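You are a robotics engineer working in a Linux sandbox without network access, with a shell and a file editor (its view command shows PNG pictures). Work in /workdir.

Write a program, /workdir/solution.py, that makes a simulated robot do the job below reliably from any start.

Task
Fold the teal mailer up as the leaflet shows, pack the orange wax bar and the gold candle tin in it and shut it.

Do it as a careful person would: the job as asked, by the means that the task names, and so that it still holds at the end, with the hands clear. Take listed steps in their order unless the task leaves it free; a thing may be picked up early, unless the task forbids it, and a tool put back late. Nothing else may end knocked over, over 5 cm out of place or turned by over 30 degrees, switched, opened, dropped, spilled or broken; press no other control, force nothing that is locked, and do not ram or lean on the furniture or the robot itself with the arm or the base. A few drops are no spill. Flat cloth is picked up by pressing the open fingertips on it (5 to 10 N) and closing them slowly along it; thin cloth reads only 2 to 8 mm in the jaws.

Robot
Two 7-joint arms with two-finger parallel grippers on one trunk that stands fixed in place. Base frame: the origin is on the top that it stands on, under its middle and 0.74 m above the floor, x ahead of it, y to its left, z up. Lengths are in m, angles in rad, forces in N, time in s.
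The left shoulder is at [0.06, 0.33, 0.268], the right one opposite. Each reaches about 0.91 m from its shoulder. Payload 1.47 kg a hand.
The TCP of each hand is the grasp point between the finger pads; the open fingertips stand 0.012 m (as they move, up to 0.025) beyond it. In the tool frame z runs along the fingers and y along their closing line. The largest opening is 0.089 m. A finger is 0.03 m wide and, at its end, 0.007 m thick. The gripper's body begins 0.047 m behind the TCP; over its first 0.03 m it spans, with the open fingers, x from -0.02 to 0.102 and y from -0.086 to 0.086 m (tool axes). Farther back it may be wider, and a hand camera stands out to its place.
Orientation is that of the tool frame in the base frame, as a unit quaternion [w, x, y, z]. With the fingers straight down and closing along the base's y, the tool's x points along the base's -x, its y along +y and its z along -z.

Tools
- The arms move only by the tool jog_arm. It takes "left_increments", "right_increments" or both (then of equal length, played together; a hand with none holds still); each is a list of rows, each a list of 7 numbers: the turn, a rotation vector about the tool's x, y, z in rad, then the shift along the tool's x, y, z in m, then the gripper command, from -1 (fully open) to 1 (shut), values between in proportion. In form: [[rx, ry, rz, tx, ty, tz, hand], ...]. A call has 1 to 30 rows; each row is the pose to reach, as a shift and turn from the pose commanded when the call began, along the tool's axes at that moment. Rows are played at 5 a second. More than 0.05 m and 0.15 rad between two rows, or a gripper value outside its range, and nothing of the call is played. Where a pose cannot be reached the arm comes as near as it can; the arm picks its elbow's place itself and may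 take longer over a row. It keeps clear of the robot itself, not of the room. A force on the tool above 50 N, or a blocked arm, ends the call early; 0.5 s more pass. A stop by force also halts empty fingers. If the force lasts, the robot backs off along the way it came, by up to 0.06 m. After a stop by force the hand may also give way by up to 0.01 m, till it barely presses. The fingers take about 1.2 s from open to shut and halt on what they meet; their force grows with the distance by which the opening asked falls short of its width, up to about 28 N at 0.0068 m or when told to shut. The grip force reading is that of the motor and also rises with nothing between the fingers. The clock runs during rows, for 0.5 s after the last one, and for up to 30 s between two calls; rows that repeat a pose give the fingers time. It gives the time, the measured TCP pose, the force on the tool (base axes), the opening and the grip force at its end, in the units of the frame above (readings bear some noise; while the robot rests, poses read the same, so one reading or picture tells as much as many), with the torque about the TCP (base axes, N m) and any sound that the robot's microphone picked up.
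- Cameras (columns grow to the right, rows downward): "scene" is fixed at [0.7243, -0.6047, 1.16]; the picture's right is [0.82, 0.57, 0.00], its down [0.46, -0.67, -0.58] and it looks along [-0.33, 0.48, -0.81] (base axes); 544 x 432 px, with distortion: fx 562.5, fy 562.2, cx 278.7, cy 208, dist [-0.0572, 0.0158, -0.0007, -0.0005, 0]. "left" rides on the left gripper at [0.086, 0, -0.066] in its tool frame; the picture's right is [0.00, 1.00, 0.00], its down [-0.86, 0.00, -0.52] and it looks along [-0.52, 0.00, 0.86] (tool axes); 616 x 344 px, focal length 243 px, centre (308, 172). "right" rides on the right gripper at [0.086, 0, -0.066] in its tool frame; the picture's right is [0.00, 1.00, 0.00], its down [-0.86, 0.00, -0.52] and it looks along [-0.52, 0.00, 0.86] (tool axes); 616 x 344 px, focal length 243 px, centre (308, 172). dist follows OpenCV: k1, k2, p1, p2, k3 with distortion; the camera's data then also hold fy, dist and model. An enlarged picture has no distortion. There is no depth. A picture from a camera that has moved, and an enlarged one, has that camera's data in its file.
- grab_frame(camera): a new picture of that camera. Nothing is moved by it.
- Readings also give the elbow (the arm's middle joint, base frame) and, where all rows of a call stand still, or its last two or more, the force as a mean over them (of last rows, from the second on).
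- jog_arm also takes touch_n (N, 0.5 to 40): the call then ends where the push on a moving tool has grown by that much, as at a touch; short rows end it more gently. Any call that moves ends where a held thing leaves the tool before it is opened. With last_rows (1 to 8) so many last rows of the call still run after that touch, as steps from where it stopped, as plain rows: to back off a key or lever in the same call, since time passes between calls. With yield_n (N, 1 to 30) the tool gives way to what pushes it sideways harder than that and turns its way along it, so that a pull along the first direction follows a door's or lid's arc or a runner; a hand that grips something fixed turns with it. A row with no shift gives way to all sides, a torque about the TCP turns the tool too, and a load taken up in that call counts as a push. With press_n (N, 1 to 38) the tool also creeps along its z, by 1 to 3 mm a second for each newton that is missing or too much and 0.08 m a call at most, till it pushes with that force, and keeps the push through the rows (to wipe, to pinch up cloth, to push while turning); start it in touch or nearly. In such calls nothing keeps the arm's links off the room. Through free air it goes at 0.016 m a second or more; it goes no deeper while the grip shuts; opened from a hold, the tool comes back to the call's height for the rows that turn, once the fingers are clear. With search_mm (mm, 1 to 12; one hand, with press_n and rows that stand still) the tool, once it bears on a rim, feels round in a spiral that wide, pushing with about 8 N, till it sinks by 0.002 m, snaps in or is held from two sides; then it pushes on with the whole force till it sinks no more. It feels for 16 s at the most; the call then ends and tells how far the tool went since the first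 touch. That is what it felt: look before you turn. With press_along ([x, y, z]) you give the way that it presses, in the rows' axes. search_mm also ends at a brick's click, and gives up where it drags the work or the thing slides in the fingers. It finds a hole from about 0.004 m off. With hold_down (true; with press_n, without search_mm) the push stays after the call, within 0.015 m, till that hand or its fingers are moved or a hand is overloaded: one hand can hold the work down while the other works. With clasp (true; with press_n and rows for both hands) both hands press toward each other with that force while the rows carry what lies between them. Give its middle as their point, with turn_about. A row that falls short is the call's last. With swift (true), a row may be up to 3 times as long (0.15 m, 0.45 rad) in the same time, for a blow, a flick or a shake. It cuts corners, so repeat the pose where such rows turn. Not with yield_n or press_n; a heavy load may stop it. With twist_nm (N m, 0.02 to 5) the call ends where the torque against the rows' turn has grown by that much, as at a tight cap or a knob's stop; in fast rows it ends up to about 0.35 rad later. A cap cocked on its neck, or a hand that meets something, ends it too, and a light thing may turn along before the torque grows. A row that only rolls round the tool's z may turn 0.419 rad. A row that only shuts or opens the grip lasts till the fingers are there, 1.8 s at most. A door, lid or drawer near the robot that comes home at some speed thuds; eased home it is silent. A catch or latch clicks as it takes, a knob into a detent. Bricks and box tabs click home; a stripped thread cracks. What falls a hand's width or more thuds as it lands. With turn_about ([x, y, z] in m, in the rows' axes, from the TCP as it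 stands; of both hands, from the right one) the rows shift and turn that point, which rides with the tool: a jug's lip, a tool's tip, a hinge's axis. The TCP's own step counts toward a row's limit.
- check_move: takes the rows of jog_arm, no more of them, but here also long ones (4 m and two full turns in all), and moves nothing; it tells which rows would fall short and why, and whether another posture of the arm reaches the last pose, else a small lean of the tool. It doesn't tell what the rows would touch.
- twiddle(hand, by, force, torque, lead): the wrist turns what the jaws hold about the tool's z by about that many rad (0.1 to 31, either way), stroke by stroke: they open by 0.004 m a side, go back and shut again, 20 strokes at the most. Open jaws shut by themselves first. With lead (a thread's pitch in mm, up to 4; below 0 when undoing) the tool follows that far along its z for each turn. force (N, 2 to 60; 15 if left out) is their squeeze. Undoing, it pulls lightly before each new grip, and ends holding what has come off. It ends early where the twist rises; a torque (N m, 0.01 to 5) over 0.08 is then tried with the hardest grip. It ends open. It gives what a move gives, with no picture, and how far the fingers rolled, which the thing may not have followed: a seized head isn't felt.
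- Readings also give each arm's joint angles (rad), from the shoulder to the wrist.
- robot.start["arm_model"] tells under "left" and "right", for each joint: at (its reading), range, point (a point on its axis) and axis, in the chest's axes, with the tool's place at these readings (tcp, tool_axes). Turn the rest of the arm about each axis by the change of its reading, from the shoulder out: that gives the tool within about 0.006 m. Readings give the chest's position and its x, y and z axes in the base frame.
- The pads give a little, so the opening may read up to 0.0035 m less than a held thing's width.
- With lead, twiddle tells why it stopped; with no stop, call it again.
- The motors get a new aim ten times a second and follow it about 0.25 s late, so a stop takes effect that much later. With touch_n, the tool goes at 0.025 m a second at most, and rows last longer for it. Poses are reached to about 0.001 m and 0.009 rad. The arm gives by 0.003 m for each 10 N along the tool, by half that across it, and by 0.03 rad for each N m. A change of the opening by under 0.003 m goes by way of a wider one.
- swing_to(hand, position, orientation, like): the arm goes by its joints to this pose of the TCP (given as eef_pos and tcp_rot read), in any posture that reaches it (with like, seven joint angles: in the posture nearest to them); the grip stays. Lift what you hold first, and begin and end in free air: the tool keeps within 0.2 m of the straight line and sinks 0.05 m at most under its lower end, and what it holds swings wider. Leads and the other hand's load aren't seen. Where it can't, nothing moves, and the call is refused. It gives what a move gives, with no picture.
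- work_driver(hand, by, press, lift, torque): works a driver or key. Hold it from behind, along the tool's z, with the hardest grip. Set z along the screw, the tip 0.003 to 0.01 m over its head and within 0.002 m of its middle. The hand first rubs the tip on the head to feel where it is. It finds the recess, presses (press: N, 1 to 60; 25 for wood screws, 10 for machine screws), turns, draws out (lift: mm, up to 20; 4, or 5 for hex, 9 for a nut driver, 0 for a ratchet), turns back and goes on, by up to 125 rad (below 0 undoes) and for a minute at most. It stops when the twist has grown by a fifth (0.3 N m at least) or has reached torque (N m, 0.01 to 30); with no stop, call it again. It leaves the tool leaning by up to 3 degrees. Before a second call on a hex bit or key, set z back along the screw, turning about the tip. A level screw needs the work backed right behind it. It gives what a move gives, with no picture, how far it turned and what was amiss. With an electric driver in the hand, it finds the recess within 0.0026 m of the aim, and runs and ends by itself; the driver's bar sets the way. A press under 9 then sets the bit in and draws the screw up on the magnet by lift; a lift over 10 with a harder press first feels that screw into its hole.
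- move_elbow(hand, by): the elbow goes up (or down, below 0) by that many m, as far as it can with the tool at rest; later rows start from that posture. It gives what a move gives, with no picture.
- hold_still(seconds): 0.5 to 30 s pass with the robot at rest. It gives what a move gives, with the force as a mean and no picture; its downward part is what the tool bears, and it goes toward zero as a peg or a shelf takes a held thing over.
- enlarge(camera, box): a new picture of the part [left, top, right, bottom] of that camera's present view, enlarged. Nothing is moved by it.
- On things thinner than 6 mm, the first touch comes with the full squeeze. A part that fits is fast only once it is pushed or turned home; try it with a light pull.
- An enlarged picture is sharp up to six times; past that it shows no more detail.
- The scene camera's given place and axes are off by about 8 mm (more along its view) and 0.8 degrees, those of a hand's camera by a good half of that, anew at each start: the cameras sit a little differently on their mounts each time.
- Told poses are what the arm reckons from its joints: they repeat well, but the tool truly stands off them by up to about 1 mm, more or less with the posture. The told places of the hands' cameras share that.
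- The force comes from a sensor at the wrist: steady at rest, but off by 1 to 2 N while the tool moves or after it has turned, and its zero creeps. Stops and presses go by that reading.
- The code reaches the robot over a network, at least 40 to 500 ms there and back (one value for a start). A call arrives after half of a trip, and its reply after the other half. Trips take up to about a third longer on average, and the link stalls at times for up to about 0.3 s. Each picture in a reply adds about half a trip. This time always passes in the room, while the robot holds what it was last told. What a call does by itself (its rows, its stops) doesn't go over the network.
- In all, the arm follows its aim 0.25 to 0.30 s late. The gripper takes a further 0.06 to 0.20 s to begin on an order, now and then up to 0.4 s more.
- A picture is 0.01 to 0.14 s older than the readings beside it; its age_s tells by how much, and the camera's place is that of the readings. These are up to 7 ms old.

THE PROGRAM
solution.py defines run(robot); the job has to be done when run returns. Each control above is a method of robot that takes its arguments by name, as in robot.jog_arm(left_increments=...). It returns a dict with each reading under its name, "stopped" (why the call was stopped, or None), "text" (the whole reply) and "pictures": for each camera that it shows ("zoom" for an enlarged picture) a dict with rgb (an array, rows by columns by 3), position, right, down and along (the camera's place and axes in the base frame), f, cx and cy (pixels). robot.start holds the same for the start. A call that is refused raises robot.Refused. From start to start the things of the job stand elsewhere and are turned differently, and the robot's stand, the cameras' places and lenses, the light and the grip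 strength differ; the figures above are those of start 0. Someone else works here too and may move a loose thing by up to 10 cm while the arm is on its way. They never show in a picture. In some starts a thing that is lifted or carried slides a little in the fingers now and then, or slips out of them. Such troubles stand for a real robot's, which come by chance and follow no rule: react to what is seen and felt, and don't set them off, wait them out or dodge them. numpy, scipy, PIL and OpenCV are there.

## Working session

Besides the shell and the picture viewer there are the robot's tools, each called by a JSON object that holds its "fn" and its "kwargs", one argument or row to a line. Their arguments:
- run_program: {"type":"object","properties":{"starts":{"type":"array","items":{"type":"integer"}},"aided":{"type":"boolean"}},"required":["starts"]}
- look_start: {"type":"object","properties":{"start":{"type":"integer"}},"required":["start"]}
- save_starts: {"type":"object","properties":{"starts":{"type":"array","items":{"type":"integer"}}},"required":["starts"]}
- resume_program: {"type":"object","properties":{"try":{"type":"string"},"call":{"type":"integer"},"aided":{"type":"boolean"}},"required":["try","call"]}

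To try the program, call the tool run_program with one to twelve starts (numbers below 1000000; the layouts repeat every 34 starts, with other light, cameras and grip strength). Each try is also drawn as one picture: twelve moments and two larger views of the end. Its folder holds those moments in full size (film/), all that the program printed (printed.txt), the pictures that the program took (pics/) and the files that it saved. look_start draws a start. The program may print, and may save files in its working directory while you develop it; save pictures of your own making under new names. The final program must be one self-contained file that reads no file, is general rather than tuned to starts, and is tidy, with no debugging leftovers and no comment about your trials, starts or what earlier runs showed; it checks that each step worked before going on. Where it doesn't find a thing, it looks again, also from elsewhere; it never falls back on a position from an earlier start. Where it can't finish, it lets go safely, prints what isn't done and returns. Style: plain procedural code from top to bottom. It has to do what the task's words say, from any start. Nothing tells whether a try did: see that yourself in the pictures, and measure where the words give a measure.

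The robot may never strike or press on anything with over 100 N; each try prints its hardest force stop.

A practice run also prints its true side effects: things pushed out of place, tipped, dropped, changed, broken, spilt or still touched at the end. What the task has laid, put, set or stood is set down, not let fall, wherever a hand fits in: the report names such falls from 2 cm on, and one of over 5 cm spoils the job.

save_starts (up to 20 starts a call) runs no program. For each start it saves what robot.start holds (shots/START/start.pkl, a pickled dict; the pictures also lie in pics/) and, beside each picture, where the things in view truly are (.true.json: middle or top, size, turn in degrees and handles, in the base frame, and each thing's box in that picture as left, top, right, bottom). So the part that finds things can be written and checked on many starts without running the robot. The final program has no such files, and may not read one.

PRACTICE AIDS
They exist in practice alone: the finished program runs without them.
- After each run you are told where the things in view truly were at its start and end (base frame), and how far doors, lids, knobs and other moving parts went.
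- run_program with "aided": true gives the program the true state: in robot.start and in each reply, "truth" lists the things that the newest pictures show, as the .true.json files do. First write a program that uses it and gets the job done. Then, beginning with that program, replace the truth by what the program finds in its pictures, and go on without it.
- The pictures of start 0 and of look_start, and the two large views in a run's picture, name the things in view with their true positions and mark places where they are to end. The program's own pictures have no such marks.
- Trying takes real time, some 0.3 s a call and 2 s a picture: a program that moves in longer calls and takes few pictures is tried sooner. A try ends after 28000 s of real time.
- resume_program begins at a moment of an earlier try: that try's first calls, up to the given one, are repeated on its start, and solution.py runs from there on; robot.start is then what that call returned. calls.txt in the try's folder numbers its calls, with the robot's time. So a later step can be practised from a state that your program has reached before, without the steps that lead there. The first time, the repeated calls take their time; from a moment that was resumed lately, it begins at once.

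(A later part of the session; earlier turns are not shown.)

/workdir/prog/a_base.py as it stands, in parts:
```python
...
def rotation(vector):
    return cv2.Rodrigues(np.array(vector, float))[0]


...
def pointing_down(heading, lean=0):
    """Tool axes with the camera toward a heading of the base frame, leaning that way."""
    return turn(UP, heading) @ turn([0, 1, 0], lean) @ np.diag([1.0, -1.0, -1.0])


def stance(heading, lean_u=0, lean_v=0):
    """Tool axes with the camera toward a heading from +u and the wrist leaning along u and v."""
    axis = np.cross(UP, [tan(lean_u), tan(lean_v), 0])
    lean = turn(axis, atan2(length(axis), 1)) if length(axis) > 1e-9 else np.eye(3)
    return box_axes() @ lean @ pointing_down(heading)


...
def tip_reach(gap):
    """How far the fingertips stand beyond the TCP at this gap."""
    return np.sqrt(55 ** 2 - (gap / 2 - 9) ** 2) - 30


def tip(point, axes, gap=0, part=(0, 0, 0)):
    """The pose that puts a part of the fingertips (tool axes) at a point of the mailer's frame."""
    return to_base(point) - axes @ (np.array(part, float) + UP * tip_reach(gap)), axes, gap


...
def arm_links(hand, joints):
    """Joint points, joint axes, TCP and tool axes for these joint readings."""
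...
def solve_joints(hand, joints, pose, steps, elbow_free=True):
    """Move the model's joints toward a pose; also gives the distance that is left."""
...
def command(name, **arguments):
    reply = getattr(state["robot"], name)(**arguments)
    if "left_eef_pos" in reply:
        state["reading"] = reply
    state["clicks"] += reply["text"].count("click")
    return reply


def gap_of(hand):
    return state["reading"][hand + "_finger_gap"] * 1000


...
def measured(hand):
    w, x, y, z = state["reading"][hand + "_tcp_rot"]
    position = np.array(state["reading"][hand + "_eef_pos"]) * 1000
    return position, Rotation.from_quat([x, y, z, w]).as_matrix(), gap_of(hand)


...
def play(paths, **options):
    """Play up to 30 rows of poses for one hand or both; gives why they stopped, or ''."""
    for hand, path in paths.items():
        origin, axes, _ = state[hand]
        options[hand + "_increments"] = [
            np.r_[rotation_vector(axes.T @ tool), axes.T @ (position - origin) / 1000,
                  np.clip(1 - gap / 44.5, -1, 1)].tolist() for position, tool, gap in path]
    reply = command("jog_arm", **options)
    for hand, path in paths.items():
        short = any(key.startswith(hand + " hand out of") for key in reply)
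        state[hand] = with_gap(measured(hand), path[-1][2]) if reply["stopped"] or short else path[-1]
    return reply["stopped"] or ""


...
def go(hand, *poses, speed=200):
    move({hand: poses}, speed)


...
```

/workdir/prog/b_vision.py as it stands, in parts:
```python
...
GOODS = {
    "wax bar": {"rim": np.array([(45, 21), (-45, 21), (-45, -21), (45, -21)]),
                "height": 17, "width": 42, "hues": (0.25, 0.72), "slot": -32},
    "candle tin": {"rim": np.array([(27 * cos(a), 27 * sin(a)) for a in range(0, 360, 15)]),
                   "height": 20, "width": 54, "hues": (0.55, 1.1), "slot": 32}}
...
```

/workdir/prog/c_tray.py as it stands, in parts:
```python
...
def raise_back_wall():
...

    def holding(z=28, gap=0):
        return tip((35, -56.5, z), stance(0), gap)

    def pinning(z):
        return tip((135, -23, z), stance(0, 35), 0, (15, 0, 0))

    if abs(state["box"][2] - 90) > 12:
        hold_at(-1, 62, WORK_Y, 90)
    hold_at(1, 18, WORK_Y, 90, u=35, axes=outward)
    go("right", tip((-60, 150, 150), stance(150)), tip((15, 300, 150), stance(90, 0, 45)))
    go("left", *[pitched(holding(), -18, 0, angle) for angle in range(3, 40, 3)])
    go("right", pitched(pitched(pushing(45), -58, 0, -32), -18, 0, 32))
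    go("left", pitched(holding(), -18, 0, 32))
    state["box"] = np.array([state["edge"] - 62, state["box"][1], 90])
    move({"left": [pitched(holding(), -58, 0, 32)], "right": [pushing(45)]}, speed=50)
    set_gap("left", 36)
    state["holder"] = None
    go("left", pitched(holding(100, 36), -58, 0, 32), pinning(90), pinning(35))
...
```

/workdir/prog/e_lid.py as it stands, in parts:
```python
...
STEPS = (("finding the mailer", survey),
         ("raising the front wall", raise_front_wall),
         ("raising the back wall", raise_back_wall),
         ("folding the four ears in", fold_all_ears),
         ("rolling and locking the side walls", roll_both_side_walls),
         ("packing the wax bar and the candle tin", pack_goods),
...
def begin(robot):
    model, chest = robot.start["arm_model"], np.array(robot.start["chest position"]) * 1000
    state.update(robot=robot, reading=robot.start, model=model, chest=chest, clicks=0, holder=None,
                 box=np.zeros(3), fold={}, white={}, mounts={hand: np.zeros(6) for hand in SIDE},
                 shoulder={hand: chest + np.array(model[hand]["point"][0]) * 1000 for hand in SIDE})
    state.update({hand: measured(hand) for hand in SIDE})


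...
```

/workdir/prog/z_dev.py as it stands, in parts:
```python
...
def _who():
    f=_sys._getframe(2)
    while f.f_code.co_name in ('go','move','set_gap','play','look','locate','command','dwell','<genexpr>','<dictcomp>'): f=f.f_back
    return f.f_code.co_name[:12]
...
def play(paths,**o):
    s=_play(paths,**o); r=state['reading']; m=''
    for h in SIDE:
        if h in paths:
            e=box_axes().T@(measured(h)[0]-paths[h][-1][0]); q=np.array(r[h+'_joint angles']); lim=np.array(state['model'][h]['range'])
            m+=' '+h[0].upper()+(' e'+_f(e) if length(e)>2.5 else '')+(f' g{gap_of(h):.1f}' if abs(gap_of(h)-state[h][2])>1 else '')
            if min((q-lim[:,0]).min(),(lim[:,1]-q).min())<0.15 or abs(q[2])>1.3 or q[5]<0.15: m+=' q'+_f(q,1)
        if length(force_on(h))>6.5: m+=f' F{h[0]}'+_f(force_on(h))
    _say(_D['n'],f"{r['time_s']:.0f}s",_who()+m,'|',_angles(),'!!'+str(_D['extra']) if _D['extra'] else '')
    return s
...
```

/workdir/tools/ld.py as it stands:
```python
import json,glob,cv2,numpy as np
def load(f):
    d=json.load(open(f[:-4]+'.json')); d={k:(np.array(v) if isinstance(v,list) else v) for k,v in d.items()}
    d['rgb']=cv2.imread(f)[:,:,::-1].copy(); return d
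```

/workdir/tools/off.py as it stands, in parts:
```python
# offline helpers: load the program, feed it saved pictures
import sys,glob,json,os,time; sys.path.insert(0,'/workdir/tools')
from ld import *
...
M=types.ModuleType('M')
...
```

```bash
cd /workdir && tools/s 220
```

```text
/workdir/runs/042_start13
02:55:31
== 0 survey call 0 edge None 
1 4s swing swing_to right | M(182 -130 2 60 0) bar(78 227 9 -34 0) tin(229 197 10 6 0) 
2 5s swing R |  
3 9s swing swing_to left |  
4 10s swing L Fl(7 0 -1) |  
5 11s survey L Fl(7 0 -1) R |  
8 14s survey L R |  
10   fit 0.87 (182.0 -129.5 59.9) d(-3 -2 -1) err(0.0 0.5 -0.1) 
== 1 raise_front_wall call 10 edge 302.0 M(182 -130 2 60 0) bar(78 227 9 -34 0) tin(229 197 10 6 0)
11 18s drag_to_edge R |  
12 21s drag_to_edge L |  
14   fit 0.54 (182.8 -130.0 60.1) d(1 -0 0) err(0.8 0.0 0.1) 
14   fit 0.54 (182.8 -130.0 60.1) d(1 -0 0) err(0.8 0.0 0.1) 
15 25s drag_to_edge L | M(212 -144 2 60 0) 
16 26s drag_to_edge L |  
18   fit 0.59 (212.4 -144.7 60.1) d(-22 3 -0) err(0.4 -0.7 0.1) 
18   fit 0.59 (211.7 -144.3 60.3) d(-3 -2 0) err(-0.3 -0.3 0.3) 
19 28s drag_to_edge L Fl(3 -6 -1) |  
21   fit 0.60 (212.3 -143.5 60.3) d(1 1 0) err(0.3 0.5 0.3) 
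21   fit 0.59 (212.3 -143.5 60.3) d(-2 1 0) err(0.3 0.5 0.3) 
22 32s drag_to_edge L | M(226 -148 2 60 0) 
23 33s drag_to_edge L |  
25   fit 0.57 (225.8 -148.6 60.6) d(-18 1 0) err(-0.2 -0.6 0.6) 
25   fit 0.57 (225.7 -148.4 60.7) d(-0 1 0) err(-0.3 -0.4 0.7) 
26 34s drag_to_edge L |  
28   fit 0.56 (225.9 -148.2 60.7) d(0 0 0) err(-0.1 -0.2 0.7) 
28   fit 0.56 (225.9 -148.2 60.7) d(-2 0 0) err(-0.1 -0.2 0.7) 
29 37s drag_to_edge L | M(233 -150 2 61 0) 
30 38s drag_to_edge L |  
32   fit 0.57 (233.2 -150.0 60.9) d(-9 -0 0) err(0.2 0.0 -0.1) 
32   fit 0.57 (233.2 -150.0 60.9) d(-2 2 0) err(0.2 -0.0 -0.1) 
33 40s drag_to_edge L |  
35   fit 0.57 (233.2 -149.9 60.9) d(0 0 0) err(0.2 0.1 -0.1) 
35   fit 0.56 (233.2 -150.0 60.9) d(0 2 0) err(0.2 0.0 -0.1) 
36 43s drag_to_edge L | M(238 -151 2 61 0) 
37 44s drag_to_edge L |  
39   fit 0.58 (237.8 -150.8 61.2) d(-5 -1 0) err(-0.2 0.2 0.2) 
39   fit 0.59 (237.8 -150.7 61.2) d(-2 -1 0) err(-0.2 0.3 0.2) 
40 47s raise_front_ L R |  
42   fit 0.72 (236.6 -152.7 61.2) d(-1 -2 0) err(-1.4 -1.7 0.2) 
43 50s raise_front_ L e(-1 -1 5) q(0.8 0.4 0.4 2.4 -0.4 0.1 2.3) Fl(5 -1 11) |  
44 50s press_down L e(-3 -2 9) q(0.8 0.4 0.4 2.4 -0.4 0.1 2.3) Fl(5 -1 17) |  
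45 52s raise_front_ Fl(5 -1 17) R |  
46 58s raise_front_ Fl(5 -1 18) R e(-1 -2 2) | F=133 
47 59s overfold Fl(5 -1 18) R e(-0 -4 5) Fr(-3 -6 13) | F=136 fe-=-2 fe+=-2 
48 60s overfold Fl(5 -1 18) R e(-0 -7 10) Fr(-8 -9 27) | F=140 fe-=-10 fe+=-10 
49 67s overfold hold_still  | F=144 fe-=-20 fe+=-20 
50 70s raise_front_ Fl(5 -1 18) R | F=84 fe-=-6 fe+=-6 
51 73s raise_front_ L R |  
53   fit 0.81 (238.1 -150.5 61.2) d(1 2 -0) err(0.1 0.5 0.2) front=77
   check front 85 (0 -523 -870)
== 2 raise_back_wall call 53 edge 302.0 F=84 fe-=-6 fe+=-6 M(238 -151 2 61 0) bar(78 227 9 -34 0) tin(229 197 10 6 0)
54 76s approach R q(0.8 -1.2 -0.8 3.2 -0.7 0.9 2.8) |  
56   fit 0.74 (237.3 -150.3 60.9) d(-1 0 -0) err(-0.7 0.7 -0.1) 
57 77s hold_front R e(1 -2 35) q(1.0 -1.3 -1.1 3.2 -1.1 1.0 3.0) |  !!["row 2 (row 2: the arm would meet the robot's body; short by 0.009 m and 0.0 rad)"]
58 79s hold_front R e(-0 -2 34) g3.2 q(1.0 -1.3 -1.1 3.2 -1.1 1.0 3.0) | M(233 -150 2 61 0) !!["row 1 (row 1: the arm would meet the robot's body; short by 0.034 m and 0.0 rad)"]
59 81s slide_to L R g3.2 q(1.3 -1.2 -1.3 2.9 -1.1 1.0 2.6) | F=87 M(239 -151 2 90 0) 
61   fit 0.86 (238.4 -149.7 90.0) d(-2 0 -0) err(-0.6 1.3 -0.0) front=86
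62 83s let_go R q(1.3 -1.2 -1.3 2.9 -1.1 1.0 2.6) | F=84 
63 84s let_go R |  
64 86s approach L q(0.3 0.4 0.8 2.1 -0.4 0.9 2.9) |  
66   fit 0.71 (238.8 -150.7 90.2) d(0 -1 0) err(-0.2 0.3 0.2) front=83
67 88s hold_front L q(0.4 0.5 0.7 2.1 -0.4 0.7 3.0) |  
68 89s hold_front L g2.7 q(0.4 0.5 0.7 2.1 -0.4 0.7 3.0) | F=90 
69 91s slide_to L g2.7 R | M(284 -151 2 90 0) 
71   fit 0.77 (284.3 -149.6 90.3) d(0 0 0) err(0.3 0.4 0.3) 
72 93s raise_back_w R e(-100 -214 7) q(1.1 -1.4 -0.4 3.0 -0.4 1.5 2.9) |  !!["row 6 (row 6: the arm would meet the robot's body; short by 0.016 m and 0.052 rad)"]
73 96s raise_back_w L e(-1 -5 7) g3.2 Fl(0 -10 9) | F=77 B=-20 lid=-9 w-=-8 M(287 -150 9 90 26) 
74 97s raise_back_w Fl(0 -10 9) R e(-99 -132 43) q(1.1 -1.4 -0.4 3.0 -0.4 1.5 2.9) |  !!["row 1 (row 1: the arm would meet the robot's body; short by 0.016 m and 0.122 rad)"]
75 98s raise_back_w L e(-1 -2 3) g2.7 Fl(1 -8 4) | F=84 
76 99s raise_back_w L e(1 -36 -14) g3.2 Fl(1 -10 3) R e(-100 -171 22) q(1.1 -1.4 -0.4 3.0 -0.4 1.5 2.9) | F=81 B=-17 lid=-7 w-=-5 M(283 -150 10 91 23) !!["row 1 (row 1: the arm would meet the robot's body; short by 0.01 
77 101s raise_back_w L e(0 -37 -11) | F=73 B=-6 lid=-0 w-=-1 M(289 -149 3 90 5) 
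78 104s raise_back_w L e(1 -30 -17) q(-0.5 0.6 1.3 2.8 0.4 -0.2 1.8) |  
79 106s raise_back_w L e(-1 -29 -2) q(-0.4 0.6 1.2 2.8 0.4 -0.3 1.8) Fl(12 6 47) | B=-0 t+=2 M(289 -150 2 90 0) 
81   fit 0.11 (239.3 -145.7 90.4) d(-1 4 0) err(-50.7 4.3 0.4) back=44
81   fit 0.33 (294.5 -148.2 88.4) d(-1 1 -1) err(4.5 1.8 -1.6) front=79 back=43
82 107s raise_back_w Fl(11 6 48) R e(-152 -22 114) q(1.1 -1.4 -0.4 3.0 -0.4 1.5 2.9) |  !!["row 1 (row 1: the arm would meet the robot's body; short by 0.015 m and 0.122 rad)"]
83 108s raise_back_w Fl(11 7 47) R e(-153 14 121) q(1.1 -1.4 -0.4 3.0 -0.4 1.5 2.9) |  !!["row 1 (row 1: the arm would meet the robot's body; short by 0.016 m and 0.122 rad)"]
84 109s overfold Fl(11 6 47) R e(-139 19 112) q(1.1 -1.4 -0.4 3.0 -0.4 1.5 2.9) |  !!["row 1 (row 1: the arm would meet the robot's body; short by 0.006 m and 0.035 rad)"]
FAILED Refused('row 1 steps farther than a row can; nothing moved')
```

```bash
cd /workdir && python - <<'E'
import json
for l in open('runs/042_start13/log.jsonl'):
    d=json.loads(l)
    if d['n'] in (57,76): print(d['n'],[x for x in d['r']['text'].split('\n') if 'reach' in x or 'stop' in x],len(d['args']['right_increments']))
E
cat tools/hand.py | head -30; cat > tools/dry2.py <<'E'
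# dry2.py edge x y yaw first last [v]: offline kinematics of the program
import sys,pickle; sys.path.insert(0,'/workdir/tools')
from off import *
from scipy.spatial.transform import Rotation as Rot
S=M.state
def balls(h,q,gap):
    P,A,t,Q=M.arm_links(h,q); r=M.tip_reach(gap); g=gap/2
    fore=P[4]+A[4]*((P[3]-P[4])@A[4])
    hand=[(t+Q@b[:3],b[3]) for b in [(0,0,-90,42),(0,0,-130,45),(0,0,-170,42),(0,0,-215,45),(93,0,-78,27),(55,0,-90,20),(-35,0,-100,22)]+[(0,s*(g+5),r-12,13) for s in (1,-1)]+[(0,s*(g+12),r-38,15) for s in (1,-1)]+[(0,s*min(g+34,70),r-68,17) for s in (1,-1)]]
    arm=[(fore+(P[4]-fore)*k,48) for k in (0,0.25,0.5,0.75,1)]+[(p+A[3]*k,55) for p in (P[3],fore) for k in (-60,60)]
    own=[(P[0]*[1,1,z],62) for z in (0.1,0.3,0.5,0.7,0.85,1)]+[(P[1]+A[1]*k,55) for k in (-55,55)]+[(P[1]+(P[2]-P[1])*k,52) for k in (0.3,0.6,1)]
    return hand,arm,own
def dist(a,b):
    pa,ra=np.array([x[0] for x in a]),np.array([x[1] for x in a]); pb,rb=np.array([x[0] for x in b]),np.array([x[1] for x in b])
    return (np.linalg.norm(pa[:,None]-pb,axis=2)-ra[:,None]-rb).min()
MAST=[((0,0,z),17) for z in range(100,800,20)]+[((x,0,92),22) for x in range(-60,56,20)]+[((0,0,20),45),((0,0,55),38)]
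class Rb:
    Refused=KeyError
    def __init__(s,st): s.start=st; s.q={h:np.array(st[h+'_joint angles']) for h in M.SIDE}; s.g={h:89 for h in M.SIDE}; s.t=0; s.cmd={}; s.verbose=False; s.held=3; s.issues=0
    def rep(s):
        r=dict(stopped=None,text='click'*(s.who().startswith('roll')),time_s=0)
        for h in M.SIDE:
            p,R=s.cmd.get(h) or M.arm_links(h,s.q[h])[2:]; x,y,z,w=Rot.from_matrix(R).as_quat()
            r.update({h+'_eef_pos':(p/1000).tolist(),h+'_tcp_rot':[w,x,y,z],h+'_force':[0,0,20.],h+'_finger_gap':max(s.held,s.g[h])/1000,h+'_joint angles':s.q[h].tolist()})
        return r
    def who(s):
        f=sys._getframe(1)
        while 'prog/' not in f.f_code.co_filename or f.f_code.co_name in ('go','move','set_gap','play','command','dwell','swing','approach','<dictcomp>'): f=f.f_back
        return f'{f.f_code.co_name}:{f.f_lineno}'
    def judge(s,Q,tag=''):
        W={}
        for q in Q:
            B={h:balls(h,q.get(h,s.q[h]),s.g[h]) for h in M.SIDE}; m={'both':dist(B['left'][0]+B['left'][1]+B['left'][2],B['right'][0]+B['right'][1]+B['right'][2])}
            for h in q:
                hand,arm,own=B[h]; lim=np.array(S['model'][h]['range']); k=h[0]+'.'
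                m.update({k+'own':dist(hand,own),k+'mast':dist(hand+arm,MAST),k+'wall':min(485-p[1]-r for p,r in hand+arm),k+'J6':q[h][5]*200+30})
                for j in (0,1,3,4,6): m[k+f'J{j+1}']=min(q[h][j]-lim[j,0],lim[j,1]-q[h][j])*150
            for k,v in m.items(): W[k]=min(W.get(k,1e9),v)
        bad={k:int(v) for k,v in W.items() if v<(15 if 'wall' not in k else 0)}; s.issues+=bool(bad)
        if bad or s.verbose: print('  ',s.who(),tag,*[h[0]+str(np.round(Q[-1][h],1)).replace('  ',' ') for h in Q[-1]],bad or '')
    def jog_arm(s,**k):
        H=[h for h in M.SIDE if h+'_increments' in k]; Q=[]; base={h:s.cmd.get(h) or S[h][:2] for h in H}
        for i in range(len(k[H[0]+'_increments'])):
            for h in H:
                row=np.array(k[h+'_increments'][i]); p0,R0=base[h]; s.cmd[h]=(p0+R0@row[3:6]*1000,R0@M.rotation(row[:3]))
                s.q[h]=M.solve_joints(h,s.q[h],s.cmd[h],3)[0]; s.g[h]=(1-row[6])*44.5
            Q.append({h:s.q[h] for h in H})
        s.t+=len(Q)*.2+.8; s.judge(Q); return s.rep()
    def swing_to(s,hand,position,orientation,like):
        w,x,y,z=orientation; s.cmd[hand]=(np.array(position)*1000,Rot.from_quat([x,y,z,w]).as_matrix())
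        Q=[{hand:q} for q in np.linspace(s.q[hand],like,12)[1:]]; s.q[hand]=np.array(like); s.judge(Q,'swing'); s.t+=4; return s.rep()
    def hold_still(s,seconds): s.t+=seconds; return s.rep()
def dry(edge,box,steps,verbose=False,layout=13,goods=None):
    rb=Rb(pickle.load(open(f'/workdir/shots/{layout}/start.pkl','rb'))); M.begin(rb)
    M.look=lambda *a:[]; M.crease_angle=lambda v,n,c:c[0]; M.take_view=lambda h:None; M.search_mailer=lambda *a:0
    M.fit_outline=lambda *a:(1,np.array(box,float),{},S['mounts']); M.find_table_edge=lambda v:edge
    def see(v,name,foot=0):
        if foot==0 and rb.who().startswith('pick_up'): rb.held=M.GOODS[name]['width']
        return np.array(goods[name],float) if goods and foot==0 else None
    M.see_good=see
    for k in steps:
        rb.verbose=verbose and k in verbose; rb.held=3; M.STEPS[k][1]()
    return rb
if __name__=='__main__':
    a=sys.argv[1:]
    for spec in a[0].split('/'):
        e,x,y,yaw=map(float,spec.split(',')); print('edge',e,'yaw',yaw); rb=dry(e,(x,y,yaw),[int(c) for c in a[1]],[int(c) for c in a[2]] if len(a)>2 else False); print('   time',int(rb.t))
E
python - <<'E'
import re
s=open('/workdir/prog/c_tray.py').read()
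s=s.replace('''    go("right", tip((-60, 150, 150), stance(150)), tip((15, 300, 150), stance(90, 0, 45)))''','''    go("right", corridor(330, -260, 0), corridor(220, -170, 110), corridor(170, -125, 180), tip((15, 300, 150), stance(90, 0, 45)))''')
s=s.replace('''    def holding(z=28, gap=0):''','''    def corridor(x, y, heading):
        return np.array([x, y, 240.0]), pointing_down(heading), 0

    def holding(z=28, gap=0):''')
open('/workdir/prog/c_tray.py','w').write(s)
E
python tools/dry2.py 298,182,-130,60 0123467 2>&1 | cut -c1-190
```

```text
57 ["right hand out of reach, approached as far as the arm can: row 2 (row 2: the arm would meet the robot's body; short by 0.009 m and 0.0 rad)"] 4
76 ["right hand out of reach, approached as far as the arm can: row 1 (row 1: the arm would meet the robot's body; short by 0.01 m and 0.07 rad)"] 20
import sys,pickle,glob; sys.path.insert(0,'src')
from lib0 import *
I=[]
for f in sorted(glob.glob('runs/021*/hand*.pkl')+glob.glob('runs/021*/*/hand*.pkl')):
    c,(p,R),g=pickle.load(open(f,'rb')); im=c['rgb'][:,:,::-1].copy(); k=760/im.shape[1]; im=cv2.resize(im,None,fx=k,fy=k,interpolation=cv2.INTER_CUBIC)
    im=(255*(im/255.)**0.6).astype(np.uint8)
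    ax=0 if '-90' in f else 1
    for a in range(-120,121,20):
        for z in range(-200,41,20):
            q=project(c,p+R[:,ax]*a/1000+R[:,2]*z/1000)[0]*k
            cv2.circle(im,tuple(int(x) for x in q),1,(0,255,0),-1)
            if a==-120: cv2.putText(im,str(z),(int(q[0])-35,int(q[1])),0,0.4,(0,0,255))
            if z==40: cv2.putText(im,str(a),(int(q[0])-10,int(q[1])+12),0,0.4,(0,0,255))
    I.append(im); print(f,c['rgb'].shape)
cv2.imwrite('view/a.png',np.vstack([np.hstack(I[:2]),np.hstack(I[2:])]))
edge 298.0 yaw 60.0
   raise_front_wall:182  l[ 0.  0.2 0.8 2. -0.  1.1 1.5] r[-0.2 -1.2 -0.1 3.  0.1 1.5 1.5] {'r.own': 2}
   hold_front:41  r[ 0.1 -1.1 0.4 3.2 0.7 1.  2. ] {'r.J4': -2}
   hold_front:43  r[ 0.2 -0.7 0.5 3.2 0.9 0.5 1.9] {'r.J4': -11}
   hold_front:44  r[ 0.2 -0.7 0.5 3.2 0.9 0.5 1.9] {'r.J4': -11}
   slide_to:71  l[-0. -0.3 0.8 2.4 0.5 1.  1.7] r[ 0.2 -0.4 0.3 3.  0.8 0.5 1.3] {'r.J4': -7}
   hold_front:41  l[ 0.2 0.4 0.9 2.1 -0.4 0.9 3. ] {'l.J7': 13}
   hold_front:43  l[ 0.3 0.5 0.8 2.1 -0.6 0.8 3.1] {'l.J7': -1}
   hold_front:44  l[ 0.3 0.5 0.8 2.1 -0.6 0.8 3.1] {'l.J7': -1}
   slide_to:71  l[ 0.3 0.6 0.8 2. -0.6 0.8 3. ] r[-0.1 -0.4 0.  2.6 0.2 1.1 1.1] {'l.J7': 1}
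   raise_back_wall:212  r[ 1.1 -0.9 -0.1 2.7 -0.1 1.3 -1.5] {'both': -15}
   raise_back_wall:220  l[-0.6 0.5 1.4 2.9 -0.1 -0.2 2.3] {'l.wall': -21, 'l.J6': -16}
   raise_back_wall:221  l[-0.3 0.5 1.1 2.9 -0. -0.4 2.2] {'l.J6': -40}
   raise_back_wall:225  r[ 0.7 -0.7 1.2 3.1 -0.6 0.3 -0.8] {'r.J4': 5}
   raise_back_wall:226  r[ 0.5 -0.5 0.8 3.1 -0.6 0.2 -1.2] {'r.J4': 10}
   overfold:111  r[ 0.6 -0.4 0.6 3.1 -0.6 0.2 -1.4] {'r.J4': 14}
   raise_back_wall:228  r[ 0.6 -0.6 1.2 3.1 -0.6 0.4 -0.8] {'r.J4': 10}
   raise_back_wall:229  l[-1.2 0.4 2.1 2.4 -0.2 0.9 2.2] r[ 1.3 -1.  0.  2.6 0.  1.6 -1.8] {'l.wall': -64, 'l.J6': -10, 'r.J4': 12}
   hold_front:41  l[-0.6 0.8 1.5 2.5 -1.1 0.5 0.1] {'l.wall': -32}
   hold_front:43  l[-0.4 0.8 1.2 2.4 -1.4 0.4 0.3] {'l.wall': -1}
   let_go:58  l[-1.3 0.4 2.1 2.4 -0.2 0.9 2.3] {'l.wall': -28}
   slide_to:71  l[-0.4 0.3 1.2 2. -0.1 1.1 1.7] r[ 0.4 -0.4 -0.  3.1 0.6 0.3 1.8] {'r.J4': 9}
   fold_ears:275  l[-0.8 0.6 1.6 2.9 0.4 -0.  1.6] {'l.wall': -72}
   fold_ears:276  l[ 0.1 0.8 1.  1.9 -0.4 1.1 1. ] {'l.wall': -28}
   slide_to:71  l[-0.4 -0.3 1.1 2.3 0.5 1.  1.6] r[ 0.5 -0.3 -0.1 2.9 0.5 0.4 1.4] {'r.J4': 13}
   fold_wings_and_flap:54  r[ 0.8 -0.6 -0.1 3.1 0.2 0.6 2.1] {'r.J4': 14}
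   fold_wings_and_flap:55  r[ 0.8 -0.6 -0.2 3.1 0.2 0.5 2.1] {'r.J4': 13}
   shut_lid:81  l[-0.9 -0.7 1.6 2.3 1.1 1.4 1.7] {'l.mast': -5}
   shut_lid:84  l[-0.9 -0.7 1.6 2.3 1.1 1.4 1.7] {'l.mast': -5}
   shut_lid:85  l[-0.5 -0.8 0.9 2.6 0.8 1.4 1.1] {'l.mast': 0}
   time 348
```

```bash
cd /workdir && ls && wc -l prog/* && cat prog/a_base.py
```

```text
__pycache__
pics
prog
runs
shots
solution.py
src
start0
tools
view
  239 prog/a_base.py
  273 prog/b_vision.py
  350 prog/c_tray.py
  140 prog/d_pack.py
  136 prog/e_lid.py
   71 prog/z_dev.py
 1209 total
"""Fold the teal mailer, pack the wax bar and the candle tin in it, and shut it.

Lengths are in mm and angles in degrees. A pose is (TCP position, tool axes, finger gap).
The mailer's frame has its origin under the middle of its floor: u runs along the front
wall toward the robot's left, v toward the lid, z up. A side is +1 (+u) or -1 (-u).
Flat card cannot be lifted off the table, so panels are lifted where they overhang its edge.
"""
import itertools

import cv2
import numpy as np
from scipy import ndimage
from scipy.spatial.transform import Rotation

HAND = {1: "left", -1: "right"}
SIDE = {"left": 1, "right": -1}
UP = np.array([0.0, 0.0, 1.0])
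WORK_Y = -150

state = {}


# ---------------------------------------------------------------- geometry

def sin(angle):
    return np.sin(np.radians(angle))


def cos(angle):
    return np.cos(np.radians(angle))


def tan(angle):
    return np.tan(np.radians(angle))


def atan2(y, x):
    return np.degrees(np.arctan2(y, x))


def length(vector):
    return float(np.linalg.norm(vector))


def unit(vector):
    return np.array(vector, float) / length(vector)


def rotation(vector):
    return cv2.Rodrigues(np.array(vector, float))[0]


def rotation_vector(matrix):
    return Rotation.from_matrix(matrix).as_rotvec()


def turn(axis, angle):
    return rotation(unit(axis) * np.radians(angle))


def box_axes():
    return turn(UP, state["box"][2])


def to_base(point):
    return box_axes() @ np.array(point, float) + [state["box"][0], state["box"][1], 0]


def to_box(point):
    return box_axes().T @ (point - np.array([state["box"][0], state["box"][1], 0]))


def pointing_down(heading, lean=0):
    """Tool axes with the camera toward a heading of the base frame, leaning that way."""
    return turn(UP, heading) @ turn([0, 1, 0], lean) @ np.diag([1.0, -1.0, -1.0])


def stance(heading, lean_u=0, lean_v=0):
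    """Tool axes with the camera toward a heading from +u and the wrist leaning along u and v."""
    axis = np.cross(UP, [tan(lean_u), tan(lean_v), 0])
    lean = turn(axis, atan2(length(axis), 1)) if length(axis) > 1e-9 else np.eye(3)
    return box_axes() @ lean @ pointing_down(heading)


def outward(side, lean_out=0, lean_v=0, forward=0):
    """A stance with the camera toward the given side, turned to the front by `forward`."""
    return stance(-90 + side * (90 - forward), side * lean_out, lean_v)


def tip_reach(gap):
    """How far the fingertips stand beyond the TCP at this gap."""
    return np.sqrt(55 ** 2 - (gap / 2 - 9) ** 2) - 30


def tip(point, axes, gap=0, part=(0, 0, 0)):
    """The pose that puts a part of the fingertips (tool axes) at a point of the mailer's frame."""
    return to_base(point) - axes @ (np.array(part, float) + UP * tip_reach(gap)), axes, gap


def tip_against(point, normal, axes):
    """The pose in which the nearest corner of the shut fingertips touches a face at a point."""
    facing = np.clip(axes.T @ box_axes() @ np.array(normal, float) / 0.25, -1, 1)
    return tip(point, axes, 0, facing * [-15, -7, 0])


def shifted(pose, du=0, dv=0, dz=0):
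    return pose[0] + box_axes() @ [du, dv, dz], pose[1], pose[2]


def with_gap(pose, gap):
    return pose[0], pose[1], gap


def pitched(pose, v, z, angle):
    """The pose turned forward about the line along u through (v, z)."""
    pivot, matrix = to_base((0, v, z)), turn(box_axes()[:, 0], angle)
    return pivot + matrix @ (pose[0] - pivot), matrix @ pose[1], pose[2]


# ---------------------------------------------------------------- arm model

def arm_links(hand, joints):
    """Joint points, joint axes, TCP and tool axes for these joint readings."""
    model = state["model"][hand]
    matrix, shift, points, axes = np.eye(3), state["chest"], [], []
    for zero, point, axis, joint in zip(model["at"], model["point"], model["axis"], joints):
        point, axis = np.array(point) * 1000, np.array(axis)
        points.append(matrix @ point + shift)
        axes.append(matrix @ axis)
        step = rotation(axis * (joint - zero))
        shift, matrix = shift + matrix @ (point - step @ point), matrix @ step
    tcp = matrix @ model["tcp"] * 1000 + shift
    return np.array(points), np.array(axes), tcp, matrix @ np.array(model["tool_axes"]).T


def solve_joints(hand, joints, pose, steps, elbow_free=True):
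    """Move the model's joints toward a pose; also gives the distance that is left."""
    for _ in range(steps):
        points, axes, tcp, tool = arm_links(hand, joints)
        error = np.r_[pose[0] - tcp, 300 * rotation_vector(pose[1] @ tool.T)]
        slope = np.vstack([np.cross(axes, tcp - points).T, 300 * axes.T])
        slope[:, 2] *= elbow_free
        change = slope.T @ np.linalg.solve(slope @ slope.T + 30 * np.eye(6), error)
        joints = joints + change * 0.6 / max(0.6, np.abs(change).max())
    return joints, length(error)


def plain_posture(hand, pose):
    """Joints that reach a pose with the elbow straight up."""
    wrist = pose[0] - 250 * pose[1][:, 2] - state["shoulder"][hand]
    guess = np.array([-SIDE[hand] * np.arctan2(wrist[1], wrist[0]), 0.2, 0, 2.2, 0, 0.8, 0])
    return solve_joints(hand, guess, pose, 25, elbow_free=False)[0]


# ---------------------------------------------------------------- motion

def command(name, **arguments):
    reply = getattr(state["robot"], name)(**arguments)
    if "left_eef_pos" in reply:
        state["reading"] = reply
    state["clicks"] += reply["text"].count("click")
    return reply


def gap_of(hand):
    return state["reading"][hand + "_finger_gap"] * 1000


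def force_on(hand):
    """The force on the tool, in the mailer's axes."""
    return box_axes().T @ state["reading"][hand + "_force"]


def measured(hand):
    w, x, y, z = state["reading"][hand + "_tcp_rot"]
    position = np.array(state["reading"][hand + "_eef_pos"]) * 1000
    return position, Rotation.from_quat([x, y, z, w]).as_matrix(), gap_of(hand)


def rows_between(start, end, speed, count=None):
    spin = rotation_vector(start[1].T @ end[1])
    count = count or int(5 * max(length(end[0] - start[0]) / speed, length(spin) / 0.65)) + 1
    return [(start[0] + (end[0] - start[0]) * k / count, start[1] @ rotation(spin * k / count), end[2])
            for k in range(1, count + 1)]


def play(paths, **options):
    """Play up to 30 rows of poses for one hand or both; gives why they stopped, or ''."""
    for hand, path in paths.items():
        origin, axes, _ = state[hand]
        options[hand + "_increments"] = [
            np.r_[rotation_vector(axes.T @ tool), axes.T @ (position - origin) / 1000,
                  np.clip(1 - gap / 44.5, -1, 1)].tolist() for position, tool, gap in path]
    reply = command("jog_arm", **options)
    for hand, path in paths.items():
        short = any(key.startswith(hand + " hand out of") for key in reply)
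        state[hand] = with_gap(measured(hand), path[-1][2]) if reply["stopped"] or short else path[-1]
    return reply["stopped"] or ""


def move(routes, speed=200):
    """Lead the hands through their lists of poses at the same time."""
    paths = {hand: [row for start, end in zip([state[hand]] + list(poses), poses)
                    for row in rows_between(start, end, speed)] for hand, poses in routes.items()}
    count = max(len(path) for path in paths.values())
    paths = {hand: path + path[-1:] * (count - len(path)) for hand, path in paths.items()}
    for first in range(0, count, 30):
        stopped = play({hand: path[first:first + 30] for hand, path in paths.items()})
        if "held thing" in stopped:
            done = int(stopped.split("in row ")[1].split()[0]) if "in row " in stopped else 30
            return move({hand: path[min(count, first + done) - 1:] for hand, path in paths.items()})
        if stopped:
            raise RuntimeError("a move was stopped: " + stopped)


def go(hand, *poses, speed=200):
    move({hand: poses}, speed)


def set_gap(hand, gap):
    go(hand, with_gap(state[hand], gap))


def swing(hand, pose):
    """Reach a pose by the joints, which also straightens the arm's posture."""
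    x, y, z, w = Rotation.from_matrix(pose[1]).as_quat().tolist()
    try:
        reply = command("swing_to", hand=hand, position=(pose[0] / 1000).tolist(),
                        orientation=[w, x, y, z], like=plain_posture(hand, pose).tolist())
        state[hand] = with_gap(measured(hand) if reply["stopped"] else pose, state[hand][2])
    except state["robot"].Refused:
        pass
    go(hand, pose)


def dwell(seconds):
    command("hold_still", seconds=seconds)
```

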